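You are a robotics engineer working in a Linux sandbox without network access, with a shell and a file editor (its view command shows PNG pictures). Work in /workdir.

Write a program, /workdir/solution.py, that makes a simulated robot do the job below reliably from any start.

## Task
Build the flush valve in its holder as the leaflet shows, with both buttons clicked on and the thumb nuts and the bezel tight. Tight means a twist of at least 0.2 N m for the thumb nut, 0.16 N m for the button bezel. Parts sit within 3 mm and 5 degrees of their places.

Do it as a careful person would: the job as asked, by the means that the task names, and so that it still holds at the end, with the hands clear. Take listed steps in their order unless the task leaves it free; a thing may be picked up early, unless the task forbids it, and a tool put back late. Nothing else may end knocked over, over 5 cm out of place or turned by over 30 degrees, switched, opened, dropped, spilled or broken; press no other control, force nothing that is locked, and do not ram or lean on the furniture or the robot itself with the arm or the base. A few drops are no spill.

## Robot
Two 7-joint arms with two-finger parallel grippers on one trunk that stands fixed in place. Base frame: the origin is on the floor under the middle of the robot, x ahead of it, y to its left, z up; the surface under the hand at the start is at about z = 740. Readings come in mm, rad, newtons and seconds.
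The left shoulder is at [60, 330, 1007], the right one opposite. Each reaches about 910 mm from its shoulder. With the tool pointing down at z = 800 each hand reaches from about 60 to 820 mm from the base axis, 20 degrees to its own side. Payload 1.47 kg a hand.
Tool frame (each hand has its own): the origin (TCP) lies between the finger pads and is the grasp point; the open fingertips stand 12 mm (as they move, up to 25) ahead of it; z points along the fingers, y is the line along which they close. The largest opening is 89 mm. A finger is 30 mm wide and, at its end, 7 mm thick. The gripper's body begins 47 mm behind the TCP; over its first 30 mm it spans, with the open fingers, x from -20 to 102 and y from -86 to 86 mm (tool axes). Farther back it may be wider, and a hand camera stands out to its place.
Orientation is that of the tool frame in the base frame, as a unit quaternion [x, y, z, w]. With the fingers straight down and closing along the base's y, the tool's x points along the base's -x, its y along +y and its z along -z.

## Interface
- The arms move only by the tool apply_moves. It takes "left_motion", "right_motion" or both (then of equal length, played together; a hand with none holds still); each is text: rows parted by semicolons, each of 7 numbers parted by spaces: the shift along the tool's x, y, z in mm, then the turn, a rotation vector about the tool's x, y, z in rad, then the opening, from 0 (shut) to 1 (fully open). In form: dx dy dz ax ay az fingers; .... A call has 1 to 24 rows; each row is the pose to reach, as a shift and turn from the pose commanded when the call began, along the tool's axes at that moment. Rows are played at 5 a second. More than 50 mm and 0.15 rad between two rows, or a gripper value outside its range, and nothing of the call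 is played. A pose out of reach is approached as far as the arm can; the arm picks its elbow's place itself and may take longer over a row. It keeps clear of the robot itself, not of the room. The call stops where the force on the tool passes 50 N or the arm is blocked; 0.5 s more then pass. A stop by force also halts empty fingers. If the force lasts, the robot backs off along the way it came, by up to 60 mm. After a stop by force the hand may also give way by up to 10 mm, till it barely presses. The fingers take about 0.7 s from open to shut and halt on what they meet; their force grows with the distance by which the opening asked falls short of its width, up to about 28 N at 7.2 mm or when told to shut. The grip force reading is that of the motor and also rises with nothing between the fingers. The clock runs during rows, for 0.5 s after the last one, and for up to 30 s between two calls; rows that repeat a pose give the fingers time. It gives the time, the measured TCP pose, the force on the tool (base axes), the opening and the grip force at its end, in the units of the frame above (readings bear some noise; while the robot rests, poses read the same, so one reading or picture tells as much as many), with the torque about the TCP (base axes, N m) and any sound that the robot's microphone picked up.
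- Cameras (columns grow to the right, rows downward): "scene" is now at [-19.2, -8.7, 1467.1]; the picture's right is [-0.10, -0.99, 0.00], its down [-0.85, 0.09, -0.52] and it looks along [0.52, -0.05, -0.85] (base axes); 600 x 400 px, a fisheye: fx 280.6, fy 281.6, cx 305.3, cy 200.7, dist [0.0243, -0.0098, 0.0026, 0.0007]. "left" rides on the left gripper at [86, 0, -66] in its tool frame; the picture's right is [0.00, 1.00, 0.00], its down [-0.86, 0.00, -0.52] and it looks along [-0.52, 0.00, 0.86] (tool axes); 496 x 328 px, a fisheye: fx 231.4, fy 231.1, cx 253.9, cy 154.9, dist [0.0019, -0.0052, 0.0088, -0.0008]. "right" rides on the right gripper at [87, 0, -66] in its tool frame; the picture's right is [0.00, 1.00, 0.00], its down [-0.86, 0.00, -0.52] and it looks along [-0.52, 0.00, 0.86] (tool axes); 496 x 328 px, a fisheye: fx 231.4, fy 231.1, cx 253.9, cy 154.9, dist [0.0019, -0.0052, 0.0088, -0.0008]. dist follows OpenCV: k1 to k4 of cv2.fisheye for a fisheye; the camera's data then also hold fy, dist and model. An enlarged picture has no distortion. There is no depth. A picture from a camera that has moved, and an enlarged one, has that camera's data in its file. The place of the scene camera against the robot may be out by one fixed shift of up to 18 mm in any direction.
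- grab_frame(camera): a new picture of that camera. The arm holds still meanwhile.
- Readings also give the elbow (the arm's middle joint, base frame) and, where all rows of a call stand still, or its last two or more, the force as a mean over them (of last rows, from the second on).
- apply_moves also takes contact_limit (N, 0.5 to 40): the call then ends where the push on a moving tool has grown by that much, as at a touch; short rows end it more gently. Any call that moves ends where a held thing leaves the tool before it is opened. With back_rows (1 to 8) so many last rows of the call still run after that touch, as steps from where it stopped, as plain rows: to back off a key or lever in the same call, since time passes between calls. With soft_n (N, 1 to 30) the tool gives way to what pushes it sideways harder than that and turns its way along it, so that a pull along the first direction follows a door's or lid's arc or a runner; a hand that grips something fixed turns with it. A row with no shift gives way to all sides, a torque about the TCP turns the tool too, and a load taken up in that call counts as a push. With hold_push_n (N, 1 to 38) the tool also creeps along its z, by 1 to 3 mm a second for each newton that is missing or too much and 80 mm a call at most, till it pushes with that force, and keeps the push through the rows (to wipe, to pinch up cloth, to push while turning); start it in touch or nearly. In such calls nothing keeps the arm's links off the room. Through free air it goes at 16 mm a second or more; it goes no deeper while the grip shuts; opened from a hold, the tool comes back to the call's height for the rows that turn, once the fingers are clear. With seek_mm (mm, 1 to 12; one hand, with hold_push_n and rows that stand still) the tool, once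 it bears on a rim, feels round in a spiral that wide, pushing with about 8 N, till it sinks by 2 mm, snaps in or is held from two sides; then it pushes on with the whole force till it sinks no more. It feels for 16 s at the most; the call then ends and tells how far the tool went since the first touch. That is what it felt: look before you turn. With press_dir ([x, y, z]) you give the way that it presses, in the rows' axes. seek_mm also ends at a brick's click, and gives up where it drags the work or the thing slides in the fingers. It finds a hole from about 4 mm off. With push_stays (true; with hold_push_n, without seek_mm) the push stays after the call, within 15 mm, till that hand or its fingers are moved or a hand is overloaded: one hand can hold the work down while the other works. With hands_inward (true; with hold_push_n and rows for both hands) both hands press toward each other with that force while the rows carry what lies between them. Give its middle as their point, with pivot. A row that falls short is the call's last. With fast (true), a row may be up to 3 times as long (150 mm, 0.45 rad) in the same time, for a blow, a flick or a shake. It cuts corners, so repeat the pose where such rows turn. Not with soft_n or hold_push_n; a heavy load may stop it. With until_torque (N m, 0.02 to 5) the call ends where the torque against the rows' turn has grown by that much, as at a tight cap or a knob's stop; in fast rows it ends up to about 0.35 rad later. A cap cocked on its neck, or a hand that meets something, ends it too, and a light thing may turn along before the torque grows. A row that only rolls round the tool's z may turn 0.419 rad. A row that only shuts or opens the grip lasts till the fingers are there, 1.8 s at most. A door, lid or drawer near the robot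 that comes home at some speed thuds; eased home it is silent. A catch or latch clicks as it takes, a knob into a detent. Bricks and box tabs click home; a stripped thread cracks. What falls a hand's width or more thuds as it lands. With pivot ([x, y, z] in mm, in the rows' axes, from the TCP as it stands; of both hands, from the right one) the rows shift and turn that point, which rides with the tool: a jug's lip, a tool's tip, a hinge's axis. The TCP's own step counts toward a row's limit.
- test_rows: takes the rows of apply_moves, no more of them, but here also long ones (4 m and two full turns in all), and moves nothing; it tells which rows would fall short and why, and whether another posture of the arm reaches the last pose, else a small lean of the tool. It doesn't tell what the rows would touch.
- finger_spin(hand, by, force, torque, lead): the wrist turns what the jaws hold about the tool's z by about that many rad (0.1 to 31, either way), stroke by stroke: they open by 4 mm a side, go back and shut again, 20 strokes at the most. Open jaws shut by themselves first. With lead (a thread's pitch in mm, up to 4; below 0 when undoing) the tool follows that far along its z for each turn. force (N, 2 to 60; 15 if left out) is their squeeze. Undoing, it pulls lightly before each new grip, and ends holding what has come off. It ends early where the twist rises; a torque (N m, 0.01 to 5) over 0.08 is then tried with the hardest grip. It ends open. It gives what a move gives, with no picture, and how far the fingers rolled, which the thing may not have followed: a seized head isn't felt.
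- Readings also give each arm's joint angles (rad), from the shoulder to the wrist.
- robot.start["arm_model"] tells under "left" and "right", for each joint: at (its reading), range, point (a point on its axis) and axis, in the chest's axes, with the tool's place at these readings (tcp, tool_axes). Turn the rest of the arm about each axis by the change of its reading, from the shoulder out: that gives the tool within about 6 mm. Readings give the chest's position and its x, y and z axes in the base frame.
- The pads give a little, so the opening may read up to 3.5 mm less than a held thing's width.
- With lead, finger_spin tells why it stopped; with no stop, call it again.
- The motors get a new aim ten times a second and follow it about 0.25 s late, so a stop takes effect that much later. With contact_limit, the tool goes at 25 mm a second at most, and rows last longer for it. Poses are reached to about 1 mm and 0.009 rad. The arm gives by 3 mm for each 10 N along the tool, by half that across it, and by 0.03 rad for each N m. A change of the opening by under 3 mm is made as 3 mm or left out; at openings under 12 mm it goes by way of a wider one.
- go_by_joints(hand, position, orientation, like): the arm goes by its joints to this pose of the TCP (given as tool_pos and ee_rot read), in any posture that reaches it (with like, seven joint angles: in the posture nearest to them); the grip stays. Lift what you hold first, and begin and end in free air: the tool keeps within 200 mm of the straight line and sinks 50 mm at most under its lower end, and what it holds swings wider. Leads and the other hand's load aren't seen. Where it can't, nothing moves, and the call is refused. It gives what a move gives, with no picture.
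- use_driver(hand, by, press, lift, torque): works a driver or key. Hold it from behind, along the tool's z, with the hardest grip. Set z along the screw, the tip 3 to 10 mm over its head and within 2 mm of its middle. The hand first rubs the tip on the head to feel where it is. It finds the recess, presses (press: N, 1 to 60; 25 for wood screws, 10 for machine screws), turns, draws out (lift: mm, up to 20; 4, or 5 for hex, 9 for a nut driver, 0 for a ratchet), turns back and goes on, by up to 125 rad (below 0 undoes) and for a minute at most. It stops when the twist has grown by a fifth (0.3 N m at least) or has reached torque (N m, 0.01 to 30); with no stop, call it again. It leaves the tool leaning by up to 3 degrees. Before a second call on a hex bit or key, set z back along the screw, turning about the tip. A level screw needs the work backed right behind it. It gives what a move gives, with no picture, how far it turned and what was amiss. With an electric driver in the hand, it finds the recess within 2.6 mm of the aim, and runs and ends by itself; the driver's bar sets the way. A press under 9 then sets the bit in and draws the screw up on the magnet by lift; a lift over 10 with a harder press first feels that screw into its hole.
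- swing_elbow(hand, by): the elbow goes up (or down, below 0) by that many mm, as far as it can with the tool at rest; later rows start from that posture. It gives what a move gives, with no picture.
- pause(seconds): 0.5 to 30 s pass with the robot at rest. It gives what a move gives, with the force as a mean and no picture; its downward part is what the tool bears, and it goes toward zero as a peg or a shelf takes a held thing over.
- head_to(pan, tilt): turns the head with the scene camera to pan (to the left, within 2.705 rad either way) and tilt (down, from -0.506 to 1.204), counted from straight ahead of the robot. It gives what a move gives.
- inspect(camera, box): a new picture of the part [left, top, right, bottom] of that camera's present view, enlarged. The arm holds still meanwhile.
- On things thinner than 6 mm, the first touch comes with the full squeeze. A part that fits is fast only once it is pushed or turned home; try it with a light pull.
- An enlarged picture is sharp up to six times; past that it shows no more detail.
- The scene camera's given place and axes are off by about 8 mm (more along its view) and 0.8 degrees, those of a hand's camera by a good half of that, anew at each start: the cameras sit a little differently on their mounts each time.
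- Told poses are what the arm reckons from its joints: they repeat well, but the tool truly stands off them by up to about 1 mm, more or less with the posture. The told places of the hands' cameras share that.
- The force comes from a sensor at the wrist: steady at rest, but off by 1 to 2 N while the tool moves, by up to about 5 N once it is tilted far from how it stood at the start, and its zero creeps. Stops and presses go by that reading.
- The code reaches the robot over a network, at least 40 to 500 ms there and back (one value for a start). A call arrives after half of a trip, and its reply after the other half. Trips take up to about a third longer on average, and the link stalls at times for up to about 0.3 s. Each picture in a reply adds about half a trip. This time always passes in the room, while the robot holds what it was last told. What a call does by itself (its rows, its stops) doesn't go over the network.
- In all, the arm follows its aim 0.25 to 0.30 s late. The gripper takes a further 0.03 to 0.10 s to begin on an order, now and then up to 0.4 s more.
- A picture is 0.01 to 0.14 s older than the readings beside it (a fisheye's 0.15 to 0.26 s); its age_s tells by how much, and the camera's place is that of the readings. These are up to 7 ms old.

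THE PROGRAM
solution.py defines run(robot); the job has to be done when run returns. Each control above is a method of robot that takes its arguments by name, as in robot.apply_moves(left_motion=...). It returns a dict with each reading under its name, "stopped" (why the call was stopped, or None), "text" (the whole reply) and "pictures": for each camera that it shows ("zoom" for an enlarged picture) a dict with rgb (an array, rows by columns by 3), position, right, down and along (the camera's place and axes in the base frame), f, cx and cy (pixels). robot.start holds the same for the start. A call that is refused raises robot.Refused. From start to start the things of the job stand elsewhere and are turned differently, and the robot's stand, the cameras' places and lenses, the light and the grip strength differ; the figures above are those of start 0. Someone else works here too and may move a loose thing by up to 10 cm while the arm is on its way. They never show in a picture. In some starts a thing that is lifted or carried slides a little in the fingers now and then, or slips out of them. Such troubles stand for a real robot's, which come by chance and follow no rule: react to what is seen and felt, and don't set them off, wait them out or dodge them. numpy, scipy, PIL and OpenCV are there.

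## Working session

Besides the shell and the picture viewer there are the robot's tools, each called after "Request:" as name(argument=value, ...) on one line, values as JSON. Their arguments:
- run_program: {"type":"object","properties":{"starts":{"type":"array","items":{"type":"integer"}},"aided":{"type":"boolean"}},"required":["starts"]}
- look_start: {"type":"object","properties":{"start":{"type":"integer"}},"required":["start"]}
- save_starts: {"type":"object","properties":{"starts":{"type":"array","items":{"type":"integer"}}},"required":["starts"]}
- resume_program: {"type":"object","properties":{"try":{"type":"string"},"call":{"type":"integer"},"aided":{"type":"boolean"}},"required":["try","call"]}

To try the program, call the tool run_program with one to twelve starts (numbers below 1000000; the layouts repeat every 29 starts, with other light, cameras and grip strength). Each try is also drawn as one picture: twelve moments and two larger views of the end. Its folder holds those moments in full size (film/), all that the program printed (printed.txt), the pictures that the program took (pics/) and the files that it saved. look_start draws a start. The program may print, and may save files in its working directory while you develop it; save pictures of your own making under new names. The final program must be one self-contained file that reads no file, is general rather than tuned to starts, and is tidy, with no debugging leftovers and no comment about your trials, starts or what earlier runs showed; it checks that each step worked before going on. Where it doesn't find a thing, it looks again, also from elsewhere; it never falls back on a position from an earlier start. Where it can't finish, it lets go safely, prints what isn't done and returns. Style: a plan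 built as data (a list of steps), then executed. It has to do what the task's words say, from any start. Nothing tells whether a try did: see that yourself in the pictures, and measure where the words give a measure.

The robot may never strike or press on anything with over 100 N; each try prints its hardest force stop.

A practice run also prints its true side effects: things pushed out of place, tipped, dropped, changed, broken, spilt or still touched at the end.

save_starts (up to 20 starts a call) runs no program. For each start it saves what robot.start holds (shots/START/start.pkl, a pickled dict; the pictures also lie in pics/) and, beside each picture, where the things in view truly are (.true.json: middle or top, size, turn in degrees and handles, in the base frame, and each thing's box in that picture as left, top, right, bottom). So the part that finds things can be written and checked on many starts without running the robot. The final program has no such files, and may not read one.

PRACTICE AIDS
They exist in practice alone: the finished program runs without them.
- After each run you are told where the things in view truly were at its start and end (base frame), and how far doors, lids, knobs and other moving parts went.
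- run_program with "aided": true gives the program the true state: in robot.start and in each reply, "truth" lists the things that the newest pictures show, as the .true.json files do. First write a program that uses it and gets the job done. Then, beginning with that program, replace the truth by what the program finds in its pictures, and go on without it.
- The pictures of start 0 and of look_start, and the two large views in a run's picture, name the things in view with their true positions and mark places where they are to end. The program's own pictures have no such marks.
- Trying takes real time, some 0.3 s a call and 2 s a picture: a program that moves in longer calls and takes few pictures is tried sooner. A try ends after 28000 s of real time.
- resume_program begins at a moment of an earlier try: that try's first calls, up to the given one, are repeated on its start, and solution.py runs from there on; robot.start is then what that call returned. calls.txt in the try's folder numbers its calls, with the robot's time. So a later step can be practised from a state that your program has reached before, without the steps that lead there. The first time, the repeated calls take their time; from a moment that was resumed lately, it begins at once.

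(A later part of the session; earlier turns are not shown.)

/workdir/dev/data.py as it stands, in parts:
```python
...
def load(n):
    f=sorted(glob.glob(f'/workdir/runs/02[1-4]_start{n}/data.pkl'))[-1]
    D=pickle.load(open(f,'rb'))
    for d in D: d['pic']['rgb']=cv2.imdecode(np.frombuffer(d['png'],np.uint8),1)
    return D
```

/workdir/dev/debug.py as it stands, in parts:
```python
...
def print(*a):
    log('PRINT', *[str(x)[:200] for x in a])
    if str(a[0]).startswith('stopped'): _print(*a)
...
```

```bash
cd /workdir && cat dev/st.py dev/pic.py dev/env.py dev/ed.py; for s in 1 11 6; do echo == $s; awk '/STEP 19/{f=1} f' runs/034_start$s/log.txt | head -12 | cut -c1-260; done
```

```text
exec(open('/workdir/dev/env.py').read())
import pickle
_SHAPES = {v.name: v for v in list(globals().values()) if isinstance(v, Shape) and v is not HOLDER}
_src=open('/workdir/dev/debug.py').read(); exec(_src[_src.index('def _table(S):'):_src.index('_RESUME = None')])
class FakeLink:
    def __init__(s,n=0): s.readings=pickle.load(open(f'/workdir/shots/{n}/start.pkl','rb'))
def load_state(run,i):
    S=pickle.load(open(sorted(glob.glob(f'/workdir/runs/{run}*/state{i:02d}.pkl'),key=len)[0],'rb')); L=FakeLink()
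    return _table(S),[Arm(L,'left'),Arm(L,'right')],S
def load_view(run,i):
    D=pickle.load(open(sorted(glob.glob(f'/workdir/runs/{run}*/v{i:04d}.pkl'),key=len)[0],'rb')); T=D['told']
    v=View(dict(rgb=cv2.imdecode(D['png'],1),f=D['f'],cx=D['c'][0],cy=D['c'][1],position=T[:3,3],right=T[:3,0],down=T[:3,1],along=T[:3,2]),inv(T)@D['camera'],[Body(fingers(round(D['w'])),D['tool'])])
    return v,(_table(D['state']) if D['state']['open'] else None),D
import re
def cases(kind,name='',runs=('03','04','05')):
    out=[]
    for d in sorted(sum((glob.glob(f'/workdir/runs/{r}*/') for r in runs),[])):
        for l in open(d+'log.txt'):
            if l[11:].strip().startswith(kind+' ') and name in l and glob.glob(d+'v%04d.pkl'%int(l[:4])): r=d.split('/')[-2]; out.append((r,int(l[:4]),l))
    return out
def truth_of(D,b):
    c=[t for t in D['truth'] if t['name']==b.shape.name]
    return min(c,key=lambda t:norm(np.array(t['centre'])-b.ball[0])) if c else None
exec(open('/workdir/dev/env.py').read())
# pic.py RUN n1 n2 ... [size=N] : overlays side by side
size=330; fs=[]; run=None; cols=None
for a in sys.argv[1:]:
    if a.startswith('size='): size=int(a[5:])
    elif a.startswith('cols='): cols=int(a[5:])
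    elif 'start' in a: run=a
    else: fs.append(sorted(glob.glob(f'/workdir/runs/{run}/d{int(a):04d}_*.jpg'))[-1])
show([cv2.imread(f)[...,::-1] for f in fs],size=size,cols=cols); print([f.split('/')[-1] for f in fs])
import glob,sys,time
sys.path.insert(0,'/workdir/dev')
for _f in sorted(glob.glob('/workdir/dev/src/*.py')): exec(compile(open(_f).read(),_f,'exec'))
np.set_printoptions(precision=2,suppress=True,linewidth=170)
def draw(view,bodies,scale=1.0,others=(),col=(255,0,255),im=None):
    if im is None: im=cv2.resize(view.rgb,None,fx=scale,fy=scale,interpolation=cv2.INTER_CUBIC)
    for b in bodies:
        P,_=b.edges(view.eye,[*view.screens,*[o for o in others if o is not b]])
        for u,v in (view.project(P)+.5)*scale-.5:
            u,v=int(round(u)),int(round(v))
            if 0<=u<im.shape[1]-1 and 0<=v<im.shape[0]-1: im[v:v+1+(scale>1.5),u:u+1+(scale>1.5)]=col
    return im
def show(ims,cols=None,size=None,name='/tmp/t.png'):
    if size: ims=[cv2.resize(i,None,fx=size/max(i.shape[:2]),fy=size/max(i.shape[:2]),interpolation=cv2.INTER_AREA) for i in ims]
    H=max(i.shape[0] for i in ims); W=max(i.shape[1] for i in ims); cols=cols or len(ims)
    ims=[np.pad(i,((0,H-i.shape[0]),(0,W-i.shape[1]),(0,0))) for i in ims]
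    while len(ims)%cols: ims.append(ims[0]*0)
    cv2.imwrite(name,np.vstack([np.hstack(ims[i:i+cols]) for i in range(0,len(ims),cols)])[...,::-1])
def quat_pose(p,R):
    T=shift(*p); T[:3,:3]=R; return T
def yaw_of(T): return np.degrees(np.arctan2(T[1,0],T[0,0]))
STARTS=(1,2,3,5,7,9,10,12,13,16,17,18)
def all_truth(D):
    T={}
    for d in D:
        for t in d['truth']: T[(t['name'],tuple(t['centre']))]=t
    return list(T.values())
def holder_xy(T): return np.mean([t['centre'][:2] for t in T if 'rod' in t['name']],0)+[30,285]
def sub(f,a,b,n=1):
    s=open(f).read(); assert s.count(a)>=1,(f,a); open(f,'w').write(s.replace(a,b) if n==0 else s.replace(a,b,n))
def between(f,a,b,new):
    s=open(f).read(); i=s.index(a); j=s.index(b,i+1) if b else len(s); open(f,'w').write(s[:i]+new+s[j:])
R='/workdir/dev/src/'
G,S,GR,V,A,T,PL,J,P=[R+n+'.py' for n in ('20_geom','30_shapes','35_gripper','40_vision','50_arm','60_table','70_planner','80_job','90_plan')]; D='/workdir/dev/debug.py'
== 1
 621  1345 STEP 19 put the small button on its rod real 2033
 621  1345 PRINT no move small flush button
 626  1384   refresh small flush button [ 703.4 -105.1  749. ] rot[ 72.3  67.3 -72.3] r0.93 truth [703.0, -116.0, 749.0] y86.0 t90 z740.0
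 626  1384 PRINT no move small flush button
 626  1384 PRINT put the small button on its rod: no hand has a way to take the small flush button
 626  1384 PRINT no move small flush button
 630  1417   refresh small flush button [ 703.2 -105.3  749. ] rot[ 72.1  67.4 -72.1] r0.94 truth [703.0, -116.0, 749.0] y86.0 t90 z740.0
 630  1417 PRINT no move small flush button
 630  1417 PRINT put the small button on its rod: no hand has a way to take the small flush button
 630  1417 PRINT no move small flush button
 634  1451   refresh small flush button [ 703.5 -105.2  749. ] rot[ 72.   67.5 -72. ] r0.96 truth [703.0, -116.0, 749.0] y86.0 t90 z740.0
 634  1451 PRINT no move small flush button
== 11
 639  1369 STEP 19 put the small button on its rod real 1892
 639  1369 PRINT no move small flush button
 643  1395   refresh small flush button [ 461.6 -261.5  749. ] rot[ 57.2  76.2 -57.2] r0.96 truth [465.0, -273.0, 749.0] y106.0 t90 z740.0
 643  1395 PRINT no move small flush button
 643  1395 PRINT put the small button on its rod: no hand has a way to take the small flush button
 643  1395 PRINT no move small flush button
 647  1429   refresh small flush button [ 461.7 -261.7  749. ] rot[ 57.4  76.1 -57.4] r0.97 truth [465.0, -273.0, 749.0] y106.0 t90 z740.0
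 647  1429 PRINT no move small flush button
 647  1429 PRINT put the small button on its rod: no hand has a way to take the small flush button
 647  1429 PRINT no move small flush button
 651  1463   refresh small flush button [ 461.7 -261.7  749. ] rot[ 57.4  76.1 -57.4] r0.99 truth [465.0, -273.0, 749.0] y106.0 t90 z740.0
 651  1463 PRINT no move small flush button
== 6
 601  1271 STEP 19 put the small button on its rod real 2165
 601  1271 PRINT no move small flush button
 606  1300   refresh None
 606  1300 SEARCH small flush button
 610  1304   refresh None
 619  1310 survey [] missing ['small flush button']
 623  1323   refresh None
 628  1333   refresh None
 628  1333 PRINT no move small flush button
 633  1366   refresh small flush button [366.  -36.4 740. ] rot[  -0.    -0.  -179.9] r0.54 truth [611.0, -275.0, 749.0] y46.0 t90 z740.0
 633  1366 PRINT no move small flush button
 633  1366 PRINT put the small button on its rod: no hand has a way to take the small flush button
```

```bash
cd /workdir && awk '/STEP 5/{f=1} f' runs/034_start5/log.txt | head -90 | cut -c1-280
```

```text
 147   257 STEP 5 put the first collar on the tube real 448
 148   257   choose left [756.9 368.8 767.1] h60 t0.0 w38/52 -> [594.2 100.  846.6] h-15 t-0.0 cost 6.7 FINAL 0.9s
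 152   265   refresh float collar [759.1 368.1 740. ] rot[-0.  0.  0.] r0.94 truth [759.0, 368.0, 747.0] y62.0 t0 z740.0
 153   265   choose left [759.1 368.1 767.1] h135 t0.0 w38/52 -> [594.2 100.  846.6] h-15 t0.0 cost 9.0 FINAL 1.2s
 153   265 TAKE L0
 158   275   spot float collar [759.  368.1 740. ] rot[-0. -0.  0.] r1.00
 162   280   spot float collar [759.1 368.2 740. ] rot[-0. -0.  0.] r0.99
 167   288     apply_moves {} | [746.5, 367.3, 950.7] F [0.0, -0.1, 0.1] w 28.4 stopped in row 4 (left hand): the held thing left the tool; the commanded pose is now the measured one ['heard: thud']
 167   288 PRINT put the first collar on the tube: the float collar has slipped out of the fingers
 169   289     test_rows {} | None F None w None  ['left hand would fall short: row 5 (row 5: joint 7 at its end (1 is at the shoulder); short by 16.0 mm and 1.466 rad; another posture of the arm reache']
 170   289     test_rows {} | None F None w None  ['left hand would fall short: row 5 (row 5: joint 7 at its end (1 is at the shoulder); short by 16.0 mm and 1.466 rad; another posture of the arm reache']
 171   289     test_rows {} | None F None w None  ['left hand would fall short: row 5, 6 (row 5: joint 7 at its end (1 is at the shoulder); short by 15.0 mm and 1.606 rad; another posture of the arm rea']
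 172   289     test_rows {} | None F None w None  ['left hand would fall short: row 5 (row 5: joint 7 at its end (1 is at the shoulder); short by 22.0 mm and 1.972 rad; another posture of the arm reache']
 173   289     test_rows {} | None F None w None  ['left hand would fall short: row 5 (row 5: joint 7 at its end (1 is at the shoulder); short by 16.0 mm and 1.484 rad; another posture of the arm reache']
 174   289     test_rows {} | None F None w None  ['left hand would fall short: row 5, 6 (row 5: joint 7 at its end (1 is at the shoulder); short by 15.0 mm and 1.606 rad; another posture of the arm rea']
 180   301     test_rows {} | None F None w None  ['left hand would fall short: row 2 (row 2: the arm would meet the other arm; short by 109.0 mm and 0.209 rad; no clear posture reaches the last pose fr']
 185   312   seat None float collar [594.2 100.  818. ] rot[0.  0.  0.2] r0.00 truth [792.0, 328.0, 747.0] y59.0 t0 z740.0
 185   312 SEARCH float collar
 194   319 survey [] missing []
 195   319   choose left [778.9 328.7 769.6] h0 t45.0 w38/52 -> [401.7 -79.4 770.6] h-45 t45.0 cost 6.0 STOP 2.3s
 198   328   refresh float collar [791.7 327.5 740. ] rot[-0.  0.  0.] r1.00 truth [792.0, 328.0, 747.0] y59.0 t0 z740.0
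 199   328   choose left [781.  327.5 769.6] h0 t45.0 w38/52 -> [401.7 -79.4 770.6] h-45 t45.0 cost 6.0 STOP 1.8s
 199   328 TAKE L45>
 204   336   spot float collar [791.9 327.7 740. ] rot[0. 0. 0.] r1.00
 208   341   spot float collar [791.6 327.6 740. ] rot[-0.  0.  0.] r1.00
 216   354   held float collar [408.6 -87.3 812.1] rot[  0.4   0.5 -45.1] r1.00 d [ 0.7  0.9 -0.4 -0.  -0.4 -0. ] truth [409.0, -88.0, 820.0] y14.0 t0 z812.0
 221   364   choose left [409.3 -86.9 767.1] h-60 t0.0 w38/52 -> [594.2 100.  846.6] h-30 t0.0 cost 3.3 FINAL 1.5s
 224   370   refresh float collar [410. -88. 740.] rot[  0.   0. -45.] r0.97 truth [410.0, -87.0, 747.0] y14.0 t0 z740.0
 225   370     test_rows {} | None F None w None  ['left hand would fall short: row 4, 5, 6 (row 4: joint 6 at its end (1 is at the shoulder); short by 138.0 mm and 0.262 rad; another posture of the arm']
 226   370     test_rows {} | None F None w None  ['left hand would fall short: row 4, 5, 6 (row 4: joint 6 at its end (1 is at the shoulder); short by 138.0 mm and 0.262 rad; another posture of the arm']
 227   370     test_rows {} | None F None w None  ['left hand would fall short: row 5, 6, 7 (row 5: joint 6 at its end (1 is at the shoulder); short by 138.0 mm and 0.401 rad; another posture of the arm']
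 228   370     test_rows {} | None F None w None  ['right hand would fall short: row 2, 3, 4, 5, 6, 7 (row 2: the arm would meet the other arm; short by 150.0 mm and 0.419 rad; no clear posture reaches ']
 230   376   choose right [410.  -88.  767.1] h45 t0.0 w38/52 -> [594.2 100.  846.6] h60 t-0.0 cost 3.5 FINAL 5.5s
 230   376 TAKE R0
 234   382   spot float collar [408.5 -87.4 740. ] rot[ -0.   0. -45.] r1.00
 238   387   spot float collar [408.4 -87.3 740. ] rot[ -0.  -0. -45.] r0.99
 246   399   held float collar [593.9 100.3 918.2] rot[ -1.2   0.8 -30.1] r0.96 d [-0.7  0.2  0.6  0.6 -1.1  0. ] truth [595.0, 101.0, 927.0] y28.0 t0 z919.0
 246   399   sight overflow tube [-0.5  0.7  0.1] yaw 0.2 sup 0.91
 250   403   held float collar [593.7 100.1 888.8] rot[ -0.5  -0.2 -30.2] r0.96 d [-0.2 -0.1  0.3 -0.3 -0.4  0. ] truth [595.0, 101.0, 897.0] y28.0 t1 z889.0
 250   403   sight overflow tube [-0.4  0.9  0.7] yaw 0.2 sup 0.93
 254   414   slide True err [-0.3 -0.3 -0. ] bottom [593.9 100.5 819.7] F [-0.6, -0.4, -1.0]
 258   418   seat 1.6 float collar [594.3 102.3 819.6] rot[0.1 0.4 0.2] r0.90 truth [595.0, 101.0, 826.0] y29.0 t0 z818.0
 258   418 PRINT done: put the first collar on the tube
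 259   420 STEP 6 put the small float on the tube real 598
 260   420     test_rows {} | None F None w None  ['left hand would fall short: row 5, 6, 7 (row 5: joint 6 at its end (1 is at the shoulder); short by 155.0 mm and 0.297 rad; no clear posture reaches t']
 261   420     test_rows {} | None F None w None  ['left hand would fall short: row 5, 6, 7 (row 5: joint 6 at its end (1 is at the shoulder); short by 155.0 mm and 0.454 rad; no clear posture reaches t']
 262   420     test_rows {} | None F None w None  ['left hand would fall short: row 2, 4, 5, 6, 7, 8 (row 2: joint 6, 7 at its end (1 is at the shoulder); short by 18.0 mm and 0.017 rad; no clear postur']
 263   420     test_rows {} | None F None w None  ['left hand would fall short: row 2, 4, 5, 6, 7, 8 (row 2: joint 6, 7 at its end (1 is at the shoulder); short by 18.0 mm and 0.017 rad; no clear postur']
 264   420     test_rows {} | None F None w None  ['left hand would fall short: row 5, 6, 7 (row 5: joint 6 at its end (1 is at the shoulder); short by 155.0 mm and 0.157 rad; no clear posture reaches t']
 265   420     test_rows {} | None F None w None  ['left hand would fall short: row 5, 6, 7 (row 5: joint 6 at its end (1 is at the shoulder); short by 155.0 mm and 0.297 rad; no clear posture reaches t']
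 266   420     test_rows {} | None F None w None  ['left hand would fall short: row 5, 6, 7, 8 (row 5: joint 6 at its end (1 is at the shoulder); short by 23.0 mm and 0.122 rad; no clear posture reaches']
 267   420     test_rows {} | None F None w None  ['left hand would fall short: row 5, 6, 7 (row 5: joint 6 at its end (1 is at the shoulder); short by 155.0 mm and 0.0 rad; no clear posture reaches the']
 268   420     test_rows {} | None F None w None  ['left hand would fall short: row 5, 6, 7 (row 5: joint 6, 7 at its end (1 is at the shoulder); short by 183.0 mm and 0.367 rad; no clear posture reache']
 269   420     test_rows {} | None F None w None  ['left hand would fall short: row 5, 6, 7, 8 (row 5: joint 6 at its end (1 is at the shoulder); short by 26.0 mm and 0.122 rad; no clear posture reaches']
 270   420     test_rows {} | None F None w None  ['left hand would fall short: row 5, 6, 7, 8 (row 5: the arm would meet the other arm; short by 91.0 mm and 0.157 rad; another posture of the arm reache']
 273   431   choose left [605.5 347.5 771.2] h0 t0.0 w45/59 -> [409.2 -87.  772.2] h-45 t0.0 cost 0.0 STOP 12.4s
 276   436   refresh small float [606.6 348.6 740. ] rot[ 0. -0. -0.] r0.94 truth [606.0, 348.0, 751.0] y124.0 t0 z740.0
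 277   436     test_rows {} | None F None w None  ['left hand would fall short: row 4, 5, 6 (row 4: joint 6 at its end (1 is at the shoulder); short by 153.0 mm and 0.297 rad; another posture of the arm']
 278   436     test_rows {} | None F None w None  ['left hand would fall short: row 4, 5, 6 (row 4: joint 6 at its end (1 is at the shoulder); short by 153.0 mm and 0.436 rad; another posture of the arm']
 279   436     test_rows {} | None F None w None  ['left hand would fall short: row 1, 3, 4, 5, 6, 7 (row 1: joint 6, 7 at its end (1 is at the shoulder); short by 4.0 mm and 0.07 rad; another posture o']
 280   436     test_rows {} | None F None w None  ['left hand would fall short: row 1, 3, 4, 5, 6, 7 (row 1: joint 6, 7 at its end (1 is at the shoulder); short by 4.0 mm and 0.07 rad; another posture o']
 281   436     test_rows {} | None F None w None  ['left hand would fall short: row 5, 6, 7 (row 5: joint 6 at its end (1 is at the shoulder); short by 153.0 mm and 0.157 rad; another posture of the arm']
 282   436     test_rows {} | None F None w None  ['left hand would fall short: row 5, 6, 7 (row 5: joint 6 at its end (1 is at the shoulder); short by 153.0 mm and 0.297 rad; another posture of the arm']
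 283   436     test_rows {} | None F None w None  ['left hand would fall short: row 4, 5, 6, 7 (row 4: joint 6 at its end (1 is at the shoulder); short by 20.0 mm and 0.122 rad; another posture of the a']
 284   436     test_rows {} | None F None w None  ['left hand would fall short: row 5, 6, 7 (row 5: joint 6 at its end (1 is at the shoulder); short by 153.0 mm and 0.0 rad; another posture of the arm r']
 285   436     test_rows {} | None F None w None  ['left hand would fall short: row 4, 5, 6 (row 4: joint 6, 7 at its end (1 is at the shoulder); short by 178.0 mm and 0.349 rad; another posture of the ']
 286   436     test_rows {} | None F None w None  ['left hand would fall short: row 4, 5, 6, 7 (row 4: joint 6 at its end (1 is at the shoulder); short by 18.0 mm and 0.087 rad; another posture of the a']
 287   436   choose left [606.6 348.6 771.2] h-0 t0.0 w45/59 -> [409.2 -87.  772.2] h-45 t-0.0 cost 0.0 STOP 7.2s
 287   436 TAKE L0>
 291   444   spot small float [606.4 348.4 740. ] rot[-0.  0. -0.] r1.00
 295   449   spot small float [606.  348.5 740. ] rot[-0.  0. -0.] r1.00
 303   461   held small float [407.6 -85.9 810.5] rot[  0.6   0.9 -45.2] r0.95 d [-0.4 -0.5  0.5  0.1 -1.  -0. ] truth [408.0, -86.0, 822.0] y79.0 t0 z811.0
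 308   471     test_rows {} | None F None w None  ['left hand would fall short: row 4, 5, 6 (row 4: joint 6 at its end (1 is at the shoulder); short by 150.0 mm and 0.279 rad; another posture of the arm']
 309   471     test_rows {} | None F None w None  ['left hand would fall short: row 4, 5, 6, 7 (row 4: joint 6 at its end (1 is at the shoulder); short by 11.0 mm and 0.035 rad; another posture of the a']
 310   471     test_rows {} | None F None w None  ['left hand would fall short: row 5, 6, 7, 8 (row 5: joint 6 at its end (1 is at the shoulder); short by 11.0 mm and 0.035 rad; another posture of the a']
 311   471     test_rows {} | None F None w None  ['left hand would fall short: row 4, 5, 6 (row 4: joint 6 at its end (1 is at the shoulder); short by 150.0 mm and 0.0 rad; another posture of the arm r']
 312   471     test_rows {} | None F None w None  ['left hand would fall short: row 4, 5, 6, 7 (row 4: joint 6, 7 at its end (1 is at the shoulder); short by 56.0 mm and 0.279 rad; another posture of th']
 313   471     test_rows {} | None F None w None  ['right hand would fall short: row 2, 3, 4, 5, 6, 7 (row 2: the arm would meet the other arm; short by 176.0 mm and 0.367 rad; no clear posture reaches ']
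 315   477   choose right [409.2 -86.9 771.2] h30 t0.0 w45/59 -> [594.2 100.  865.7] h45 t0.0 cost 1.7 FINAL 6.6s
 318   482   refresh small float [413.7 -94.8 740. ] rot[  0.  -0. -45.] r0.92 truth [415.0, -95.0, 751.0] y79.0 t0 z740.0
 319   482     test_rows {} | None F None w None  ['left hand would fall short: row 2, 3, 4, 5, 6, 7 (row 2: the arm would meet the other arm; short by 130.0 mm and 0.332 rad; another posture of the arm']
 321   486     test_rows {} | None F None w None  ['left hand would fall short: row 5, 6, 7 (row 5: joint 6 at its end (1 is at the shoulder); short by 164.0 mm and 0.314 rad; another posture of the arm']
 322   486     test_rows {} | None F None w None  ['left hand would fall short: row 6, 7, 8, 9 (row 6: joint 6 at its end (1 is at the shoulder); short by 23.0 mm and 0.07 rad; another posture of the ar']
 323   486     test_rows {} | None F None w None  ['left hand would fall short: row 5, 6, 7 (row 5: joint 6 at its end (1 is at the shoulder); short by 164.0 mm and 0.14 rad; another posture of the arm ']
 324   486     test_rows {} | None F None w None  ['left hand would fall short: row 5, 6, 7 (row 5: joint 6 at its end (1 is at the shoulder); short by 164.0 mm and 0.314 rad; another posture of the arm']
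 325   486   choose right [413.7 -94.8 771.2] h45 t0.0 w45/59 -> [594.2 100.  865.7] h45 t-0.0 cost 1.7 FINAL 6.5s
 325   486 TAKE R0
 329   493   spot small float [413.5 -95.4 740. ] rot[  0.  -0. -45.] r0.99
 333   498   spot small float [413.4 -95.3 740. ] rot[ -0.  -0. -45.] r0.99
 341   509   held small float [595.8 100.7 919.2] rot[ -0.9   0.1 -45. ] r0.97 d [ 0.4  0.4 -0.4 -0.2 -0.8  0. ] truth [597.0, 101.0, 930.0] y79.0 t0 z919.0
```

```bash
cd /workdir && python -c "
import pickle,numpy as np
s=pickle.load(open('shots/0/start.pkl','rb'))
for side in ('left','right'):
  m=s['arm_model'][side]
  print(m if side=='left' else [ (j['at'],j['range']) for j in m['joints']] if 'joints' in m else m)
"; awk '$1>=153 && $1<=200' runs/034_start5/moves.txt | cut -c1-200
```

```text
{'at': [1.06675, -0.42726, -0.39113, 2.04745, -0.159, 1.4933, -2.42217], 'range': [[-3.05433, 3.05433], [-2.02458, 2.05949], [-3.05433, 3.05433], [-0.05236, 3.15905], [-3.05433, 3.05433], [-1.65806, 3.10669], [-3.05433, 3.05433]], 'point': [[60.0, 330.0, 0.0], [60.0, 330.0, 0.0], [1.4, 436.3, 266.7], [40.2, 407.3, 286.8], [309.4, 187.4, 336.6], [309.4, 187.4, 336.6], [366.6, 137.3, 239.6]], 'axis': [[0.0, 0.0, -1.0], [0.8757, 0.4829, 0.0], [0.2001, -0.3628, -0.9101], [0.642, 0.7502, -0.1579], [-0.7494, 0.6576, 0.0773], [0.6595, 0.7517, -0.0001], [-0.0001, 0.0001, 1.0]], 'slides': [False, False, False, False, False, False, False], 'tcp': [366.6, 137.2, 89.8], 'tool_axes': [[-1.0, 0.0007, -0.0001], [0.0007, 1.0, -0.0001], [0.0001, -0.0001, -1.0]]}
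{'at': [1.12242, -0.51505, -0.44454, 2.10277, -0.21363, 1.5125, -2.39738], 'range': [[-3.05433, 3.05433], [-2.02458, 2.05949], [-3.05433, 3.05433], [-0.05236, 3.15905], [-3.05433, 3.05433], [-1.65806, 3.10669], [-3.05433, 3.05433]], 'point': [[60.0, -330.0, 0.0], [60.0, -330.0, 0.0], [-2.6, -460.0, 255.0], [35.7, -432.7, 278.3], [302.1, -210.8, 334.0], [302.1, -210.8, 334.0], [358.1, -159.4, 237.0]], 'axis': [[0.0, 0.0, 1.0], [-0.9011, 0.4335, 0.0], [-0.2135, -0.4438, 0.8703], [-0.6513, 0.7287, 0.2118], [0.7359, 0.6746, -0.0582], [-0.6757, 0.7371, 0.0002], [0.0, 0.0002, -1.0]], 'slides': [False, False, False, False, False, False, False], 'tcp': [358.1, -159.3, 87.2], 'tool_axes': [[-1.0, 0.0022, 0.0], [0.0022, 1.0, 0.0002], [0.0, 0.0002, -1.0]]}
 154 l n3 aim [734.5 366.9 989.3] h60 t-0.1 got [734.1 366.8 986.7] h60 t-0.1 F[0.1, 0.6, 0.4] w88.4/88.7 
 155 l n17 aim [759.1 368.1 824.3] h135 t-0.0 got [760.1 367.4 827.3] h135 t-0.3 F[0.5, -0.2, 1.2] w51.6/51.7 
 156 l n1 aim [759.1 368.1 789.3] h135 t-0.0 got [760.1 368.  790.6] h135 t-0.3 F[0.4, -0.2, 1.8] w51.6/51.7 
 159 l n1 aim [759.  368.1 789.3] h135 t-0.0 got [756.8 368.5 785.4] h135 t0.5 F[0.4, 0.3, -0.1] w51.6/51.7 
 160 l n5 aim [759.  368.1 767.1] h135 t-0.0 got [759.3 368.1 767.7] h135 t0.1 F[-0.2, -0.1, 0.4] w51.6/51.7 {'contact_limit': 6.0}
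 163 l n1 aim [759.1 368.2 767.1] h135 t-0.0 got [759.3 368.1 767.7] h135 t0.1 F[-0.5, 0.1, 0.2] w51.6/51.7 
 164 l n1 aim [759.2 368.2 767.3] h135 t0.0 got [759.3 368.1 767.7] h135 t0.1 F[-0.4, -0.2, 0.4] w36.8/29.7 
 165 l n3 aim [759.3 368.1 775.7] h135 t0.1 got [759.1 367.8 776.4] h135 t0.1 F[0.1, 0.1, 0.0] w36.8/29.7 
 166 l n3 aim [759.1 367.8 816.4] h135 t0.1 got [758.9 367.6 816.9] h135 t0.1 F[-0.3, 0.3, 0.2] w36.8/29.7 
 167 l n4 aim [746.9 367.  951.9] h135 t0.1 got [746.5 367.3 950.7] h135 t0.2 F[0.0, -0.1, 0.1] w28.4/29.7 
 168 l n2 aim [740.5 367.  964.9] h135 t0.2 got [740.8 366.3 965.4] h135 t0.2 F[-0.1, 0.6, 0.5] w28.4/29.7 
 176 l n19 aim [ 300.  400. 1100.] h16 t0.0 got [ 299.9  399.9 1099.8] h16 t-0.1 F[-0.2, 0.3, 0.5] w28.4/29.7 
 177 r n18 aim [594.2 100.  918. ] h-51 t0.0 got [594.7 100.1 917.5] h-51 t-0.2 F[-0.7, 0.1, -0.8] w88.8/88.7 
 181 r n18 aim [ 300. -400. 1100.] h-16 t-0.0 got [ 299.8 -399.2 1102.4] h-16 t-0.1 F[-0.5, -0.7, -0.5] w88.8/88.7 
 183 l n14 aim [594.2 100.  918. ] h67 t0.0 got [594.4  99.7 918.6] h67 t0.1 F[0.2, 0.1, 0.2] w88.8/88.7 
 186 l n14 aim [ 300.  400. 1100.] h16 t0.0 got [ 298.9  401.3 1098.5] h16 t0.3 F[0.3, 0.0, 0.2] w88.8/88.7 
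 196 l n15 aim [778.9 328.7 889.6] h0 t45.0 got [778.3 325.8 888.3] h-0 t44.7 F[-0.3, 0.4, -0.5] w88.8/88.7 
 200 l n1 aim [778.6 325.6 918.4] h-0 t44.8 got [778.8 325.7 918.6] h-0 t44.8 F[0.0, 0.5, 0.0] w88.8/88.7 
```

```bash
cd /workdir && cat > solution.py <<'E'
import numpy as np
def run(robot):
    s=robot.start
    for k in ('left_joint angles','left_elbow','left_tool_pos','right_joint angles','right_elbow'): print(k,s.get(k))
    r=robot.pause(seconds=0.5)
    for k in ('left_joint angles','left_elbow','left_tool_pos','right_joint angles','right_elbow'): print(k,r.get(k))
    h=np.radians(16)/2
    try:
        r=robot.go_by_joints(hand='left',position=[300,400,1100],orientation=[np.cos(h),np.sin(h),0,0],like=r['right_joint angles'])
        print(r['text'])
    except Exception as e: print(e)
E
```

```text
(no output)
```

Request:
resume_program(try="034_start5", call=168)

```text
start 5: the program ran to its end; ended at 294 s after 2 calls; force stops 0; side effects: none; picture: runs/035_start5/film.png
truly, at the start (base frame, mm): valve seal middle [531.0, 480.0, 748.0], turned 168.0 degrees; overflow tube middle [494.0, 259.0, 789.0], turned -74.0 degrees; large float middle [413.0, 441.0, 753.0], turned 0.0 degrees; float collar middle [632.0, 472.0, 747.0], turned 88.0 degrees; small float middle [606.0, 348.0, 751.0], turned 124.0 degrees; float collar middle [759.0, 368.0, 747.0], turned 62.0 degrees; column spacer middle [506.0, -106.0, 790.0], turned -65.0 degrees; push rod middle [565.0, -166.0, 763.0], turned -90.0 degrees; column spacer middle [656.0, -251.0, 790.0], turned 121.0 degrees; push rod middle [565.0, -214.0, 763.0], turned -90.0 degrees; valve bridge middle [466.0, 55.0, 755.0], turned -62.0 degrees; thumb nut middle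 [831.0, -113.0, 747.0], turned -80.0 degrees; thumb nut middle [731.0, 215.0, 747.0], turned -119.0 degrees; small flush button middle [511.0, -266.0, 749.0], turned 20.0 degrees; large flush button middle [454.0, -235.0, 752.0], turned -82.0 degrees; button bezel middle [728.0, 12.0, 756.0], turned -116.0 degrees
truly, at the end (base frame, mm): valve seal middle [594.0, 101.0, 790.0], turned 122.0 degrees; overflow tube middle [594.0, 101.0, 835.0], turned -84.0 degrees; large float middle [594.0, 100.0, 805.0], turned -43.0 degrees; float collar middle [632.0, 472.0, 747.0], turned 88.0 degrees; small float middle [606.0, 348.0, 751.0], turned 124.0 degrees; float collar middle [792.0, 328.0, 747.0], turned 59.0 degrees; column spacer middle [506.0, -106.0, 790.0], turned -65.0 degrees; push rod middle [565.0, -166.0, 763.0], turned -90.0 degrees; column spacer middle [656.0, -251.0, 790.0], turned 121.0 degrees; push rod middle [565.0, -214.0, 763.0], turned -90.0 degrees; valve bridge middle [466.0, 55.0, 755.0], turned -62.0 degrees; thumb nut middle [831.0, -113.0, 747.0], turned -80.0 degrees; thumb nut middle [731.0, 215.0, 747.0], turned -119.0 degrees; small flush button middle [511.0, -266.0, 749.0], turned 20.0 degrees; large flush button middle [454.0, -235.0, 752.0], turned -82.0 degrees; button bezel middle [728.0, 12.0, 756.0], turned -116.0 degrees
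left_joint angles [0.066, 0.909, -0.309, 0.716, 0.244, 1.545, 2.22]
left_elbow [322.1, 329.0, 1148.1]
left_tool_pos [740.5, 366.5, 965.3]
right_joint angles [-2.187, 1.098, 2.56, 2.239, -0.538, 1.88, 0.773]
right_elbow [-56.0, -543.0, 1178.9]
left_joint angles [0.066, 0.911, -0.309, 0.716, 0.244, 1.546, 2.22]
left_elbow [322.8, 329.2, 1147.2]
left_tool_pos [740.6, 366.6, 965.0]
right_joint angles [-2.187, 1.098, 2.56, 2.239, -0.538, 1.88, 0.773]
right_elbow [-56.0, -543.0, 1178.9]
time_s: 293.8
left_tool_pos: [299.6, 400.1, 1099.9]
left_ee_rot: [0.99, 0.141, -0.001, 0.0]
left_contact_force: [-0.3, 0.5, 0.3]
left_ft_torque: [-0.09, -0.06, 0.01]
left_grip_width: 28.4
left_grasp_force: 0.1
left_joint angles: [-2.159, 1.115, 2.557, 2.236, -0.55, 1.897, 0.789]
left_elbow: [-52.1, 549.1, 1175.2]
right_tool_pos: [300.6, -399.6, 1099.5]
right_ee_rot: [0.99, -0.143, -0.001, 0.0]
right_contact_force: [-0.7, -0.5, -0.7]
right_ft_torque: [0.08, -0.11, -0.01]
right_grip_width: 88.8
right_grasp_force: 0.1
right_joint angles: [-2.187, 1.098, 2.56, 2.239, -0.538, 1.88, 0.773]
right_elbow: [-56.0, -543.0, 1178.9]
chest position: [-0.1, -0.1, 1007.0]
chest axes: [[1.0, 0.0001, 0.0], [-0.0001, 1.0, 0.0], [0.0, 0.0, 1.0]]
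head pan, tilt: [0.002, 0.922]
```

Request:
resume_program(try="034_start5", call=186)

```text
start 5: the program ran to its end; ended at 321 s after 2 calls; force stops 0; side effects: none; picture: runs/036_start5/film.png
truly, at the start (base frame, mm): valve seal middle [531.0, 480.0, 748.0], turned 168.0 degrees; overflow tube middle [494.0, 259.0, 789.0], turned -74.0 degrees; large float middle [413.0, 441.0, 753.0], turned 0.0 degrees; float collar middle [632.0, 472.0, 747.0], turned 88.0 degrees; small float middle [606.0, 348.0, 751.0], turned 124.0 degrees; float collar middle [759.0, 368.0, 747.0], turned 62.0 degrees; column spacer middle [506.0, -106.0, 790.0], turned -65.0 degrees; push rod middle [565.0, -166.0, 763.0], turned -90.0 degrees; column spacer middle [656.0, -251.0, 790.0], turned 121.0 degrees; push rod middle [565.0, -214.0, 763.0], turned -90.0 degrees; valve bridge middle [466.0, 55.0, 755.0], turned -62.0 degrees; thumb nut middle [831.0, -113.0, 747.0], turned -80.0 degrees; thumb nut middle [731.0, 215.0, 747.0], turned -119.0 degrees; small flush button middle [511.0, -266.0, 749.0], turned 20.0 degrees; large flush button middle [454.0, -235.0, 752.0], turned -82.0 degrees; button bezel middle [728.0, 12.0, 756.0], turned -116.0 degrees
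truly, at the end (base frame, mm): valve seal middle [594.0, 101.0, 790.0], turned 122.0 degrees; overflow tube middle [594.0, 101.0, 835.0], turned -84.0 degrees; large float middle [594.0, 100.0, 805.0], turned -43.0 degrees; float collar middle [632.0, 472.0, 747.0], turned 88.0 degrees; small float middle [606.0, 348.0, 751.0], turned 124.0 degrees; float collar middle [792.0, 328.0, 747.0], turned 59.0 degrees; column spacer middle [506.0, -106.0, 790.0], turned -65.0 degrees; push rod middle [565.0, -166.0, 763.0], turned -90.0 degrees; column spacer middle [656.0, -251.0, 790.0], turned 121.0 degrees; push rod middle [565.0, -214.0, 763.0], turned -90.0 degrees; valve bridge middle [466.0, 55.0, 755.0], turned -62.0 degrees; thumb nut middle [831.0, -113.0, 747.0], turned -80.0 degrees; thumb nut middle [731.0, 215.0, 747.0], turned -119.0 degrees; small flush button middle [511.0, -266.0, 749.0], turned 20.0 degrees; large flush button middle [454.0, -235.0, 752.0], turned -82.0 degrees; button bezel middle [728.0, 12.0, 756.0], turned -116.0 degrees
left_joint angles [0.227, -0.829, -0.298, 2.295, -0.218, 1.646, 0.288]
left_elbow [-114.0, 386.1, 1241.9]
left_tool_pos [298.7, 401.4, 1098.4]
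right_joint angles [-2.138, 1.119, 2.559, 2.227, -0.553, 1.909, 0.806]
right_elbow [-47.0, -552.1, 1174.9]
left_joint angles [0.227, -0.827, -0.298, 2.293, -0.218, 1.646, 0.29]
left_elbow [-114.0, 386.1, 1241.9]
left_tool_pos [299.0, 401.2, 1098.4]
right_joint angles [-2.138, 1.117, 2.559, 2.227, -0.553, 1.909, 0.806]
right_elbow [-47.0, -552.1, 1174.9]
time_s: 321.3
left_tool_pos: [299.7, 399.7, 1100.2]
left_ee_rot: [0.99, 0.141, 0.002, 0.001]
left_contact_force: [0.2, 0.5, 0.1]
left_ft_torque: [-0.07, 0.03, 0.0]
left_grip_width: 88.8
left_grasp_force: 0.1
left_joint angles: [-2.122, 1.141, 2.553, 2.234, -0.567, 1.913, 0.819]
left_elbow: [-45.1, 556.8, 1169.0]
right_tool_pos: [299.8, -399.1, 1102.2]
right_ee_rot: [0.99, -0.142, -0.001, 0.003]
right_contact_force: [-0.6, -0.6, -0.6]
right_ft_torque: [0.1, -0.08, -0.01]
right_grip_width: 88.8
right_grasp_force: 0.1
right_joint angles: [-2.138, 1.119, 2.559, 2.225, -0.553, 1.909, 0.806]
right_elbow: [-47.0, -552.1, 1174.9]
chest position: [-0.1, -0.1, 1007.0]
chest axes: [[1.0, 0.0002, 0.0001], [-0.0002, 1.0, 0.0], [-0.0001, 0.0, 1.0]]
head pan, tilt: [0.002, 0.922]
```

Request:
resume_program(try="034_start5", call=221)

```text
start 5: the program ran to its end; ended at 370 s after 2 calls; force stops 0; side effects: none; picture: runs/037_start5/film.png
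truly, at the start (base frame, mm): valve seal middle [531.0, 480.0, 748.0], turned 168.0 degrees; overflow tube middle [494.0, 259.0, 789.0], turned -74.0 degrees; large float middle [413.0, 441.0, 753.0], turned 0.0 degrees; float collar middle [632.0, 472.0, 747.0], turned 88.0 degrees; small float middle [606.0, 348.0, 751.0], turned 124.0 degrees; float collar middle [759.0, 368.0, 747.0], turned 62.0 degrees; column spacer middle [506.0, -106.0, 790.0], turned -65.0 degrees; push rod middle [565.0, -166.0, 763.0], turned -90.0 degrees; column spacer middle [656.0, -251.0, 790.0], turned 121.0 degrees; push rod middle [565.0, -214.0, 763.0], turned -90.0 degrees; valve bridge middle [466.0, 55.0, 755.0], turned -62.0 degrees; thumb nut middle [831.0, -113.0, 747.0], turned -80.0 degrees; thumb nut middle [731.0, 215.0, 747.0], turned -119.0 degrees; small flush button middle [511.0, -266.0, 749.0], turned 20.0 degrees; large flush button middle [454.0, -235.0, 752.0], turned -82.0 degrees; button bezel middle [728.0, 12.0, 756.0], turned -116.0 degrees
truly, at the end (base frame, mm): valve seal middle [594.0, 101.0, 790.0], turned 122.0 degrees; overflow tube middle [594.0, 101.0, 835.0], turned -84.0 degrees; large float middle [594.0, 100.0, 805.0], turned -43.0 degrees; float collar middle [632.0, 472.0, 747.0], turned 88.0 degrees; small float middle [606.0, 348.0, 751.0], turned 124.0 degrees; float collar middle [410.0, -87.0, 747.0], turned 14.0 degrees; column spacer middle [506.0, -106.0, 790.0], turned -65.0 degrees; push rod middle [565.0, -166.0, 763.0], turned -90.0 degrees; column spacer middle [656.0, -251.0, 790.0], turned 121.0 degrees; push rod middle [565.0, -214.0, 763.0], turned -90.0 degrees; valve bridge middle [466.0, 55.0, 755.0], turned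 -62.0 degrees; thumb nut middle [831.0, -113.0, 747.0], turned -80.0 degrees; thumb nut middle [731.0, 215.0, 747.0], turned -119.0 degrees; small flush button middle [511.0, -266.0, 749.0], turned 20.0 degrees; large flush button middle [454.0, -235.0, 752.0], turned -82.0 degrees; button bezel middle [728.0, 12.0, 756.0], turned -116.0 degrees
left_joint angles [-1.611, -0.489, 2.435, 2.546, -0.253, -0.609, 0.499]
left_elbow [101.1, 159.0, 1247.1]
left_tool_pos [401.5, -77.5, 819.0]
right_joint angles [-2.15, 1.112, 2.56, 2.227, -0.548, 1.904, 0.798]
right_elbow [-49.0, -549.0, 1175.9]
left_joint angles [-1.611, -0.489, 2.435, 2.546, -0.253, -0.609, 0.499]
left_elbow [101.1, 159.0, 1247.1]
left_tool_pos [401.5, -77.5, 819.0]
right_joint angles [-2.15, 1.112, 2.56, 2.227, -0.548, 1.904, 0.798]
right_elbow [-49.0, -549.0, 1175.9]
time_s: 370.2
left_tool_pos: [300.0, 400.6, 1100.1]
left_ee_rot: [0.99, 0.139, -0.001, -0.001]
left_contact_force: [0.1, 0.5, 0.0]
left_ft_torque: [-0.08, 0.0, 0.0]
left_grip_width: 52.0
left_grasp_force: 0.0
left_joint angles: [-2.131, 1.131, 2.552, 2.231, -0.562, 1.913, 0.806]
left_elbow: [-45.9, 553.9, 1171.1]
right_tool_pos: [299.9, -399.0, 1102.2]
right_ee_rot: [0.99, -0.142, -0.001, 0.002]
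right_contact_force: [-0.2, -0.6, -0.8]
right_ft_torque: [0.1, -0.03, -0.01]
right_grip_width: 88.8
right_grasp_force: 0.0
right_joint angles: [-2.15, 1.112, 2.56, 2.227, -0.548, 1.904, 0.798]
right_elbow: [-49.0, -549.0, 1175.9]
chest position: [0.0, -0.1, 1007.0]
chest axes: [[1.0, 0.0001, 0.0], [-0.0001, 1.0, 0.0], [0.0, 0.0, 1.0]]
head pan, tilt: [0.002, 0.922]
```

```bash
cd /workdir && awk '$1>=196 && $1<=232' runs/034_start5/moves.txt | cut -c1-170
```

```text
 196 l n15 aim [778.9 328.7 889.6] h0 t45.0 got [778.3 325.8 888.3] h-0 t44.7 F[-0.3, 0.4, -0.5] w88.8/88.7 
 200 l n1 aim [778.6 325.6 918.4] h-0 t44.8 got [778.8 325.7 918.6] h-0 t44.8 F[0.0, 0.5, 0.0] w88.8/88.7 
 201 l n5 aim [781.  327.5 828.4] h0 t45.0 got [781.7 327.2 828.7] h0 t45.4 F[0.3, 0.4, 0.0] w52.0/51.7 
 202 l n1 aim [781.  327.5 793.4] h0 t45.0 got [780.5 327.3 793.8] h0 t44.8 F[0.2, 0.6, 0.5] w52.0/51.7 
 205 l n1 aim [781.2 327.7 793.4] h0 t45.0 got [781.5 328.5 793.6] h0 t44.8 F[0.3, 0.3, 0.3] w52.0/51.7 
 206 l n6 aim [781.2 327.7 769.6] h0 t45.0 got [781.7 328.  769.8] h0 t44.8 F[-0.1, 0.6, -0.1] w52.0/51.7 {'contact_limit': 6.0}
 209 l n1 aim [780.9 327.6 769.6] h0 t45.0 got [780.3 328.2 769.4] h0 t44.8 F[-0.1, 0.7, -0.2] w52.0/51.7 
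 210 l n1 aim [780.7 327.8 769.6] h0 t44.9 got [780.2 326.9 770.1] h0 t45.3 F[0.0, 0.5, 0.2] w38.0/29.7 
 211 l n3 aim [780.2 326.9 778.1] h0 t45.3 got [780.3 327.3 778.1] h0 t45.3 F[-0.1, 0.1, 0.0] w38.0/29.7 
 212 l n3 aim [780.3 327.3 818.1] h0 t45.3 got [780.3 327.5 817.9] h0 t45.2 F[0.0, 0.0, -0.3] w38.0/29.7 
 213 l n4 aim [780.3 327.5 952.9] h0 t45.2 got [780.1 328.  952.4] h0 t45.1 F[0.1, 0.4, -0.5] w38.0/29.7 
 214 l n18 aim [400.7 -79.4 841.1] h-45 t45.3 got [400.8 -78.9 841.4] h-45 t45.2 F[0.2, 0.7, -0.3] w38.0/29.7 
 217 l n10 aim [401.1 -78.5 795.2] h-45 t45.7 got [400.5 -79.5 795. ] h-45 t45.8 F[0.2, 0.9, 0.0] w38.0/29.7 {'contact_limit': 6.0}
 218 l n18 aim [401.1 -78.5 769.2] h-45 t45.7 got [401.1 -78.4 769.4] h-45 t45.8 F[0.2, 0.7, 0.1] w38.0/29.7 {'contact_limit': 4}
 219 l n1 aim [401.1 -78.5 769.3] h-45 t45.7 got [401.1 -78.5 769.5] h-45 t45.8 F[-0.1, 0.5, -0.1] w52.0/51.7 
 220 l n3 aim [401.1 -78.5 819.5] h-45 t45.8 got [401.5 -77.1 819. ] h-45 t45.7 F[0.3, 0.7, -0.1] w52.0/51.7 
 222 l n9 aim [409.3 -86.9 887.1] h-60 t0.0 got [409.4 -87.4 887. ] h-60 t0.2 F[-0.2, 0.2, 0.0] w88.8/88.7 
 229 l n16 aim [ 300.  400. 1100.] h16 t0.0 got [ 300.2  400.1 1100.7] h16 t0.1 F[0.3, 0.2, 0.2] w88.8/88.7 
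 231 r n13 aim [410.  -88.  824.3] h45 t0.0 got [410.2 -87.9 824.9] h45 t-0.1 F[-0.3, -0.3, -0.7] w52.0/51.7 
 232 r n1 aim [410.  -88.  789.3] h45 t-0.0 got [410.1 -88.2 788.4] h45 t0.1 F[-0.8, -0.1, -0.8] w52.0/51.7 
```

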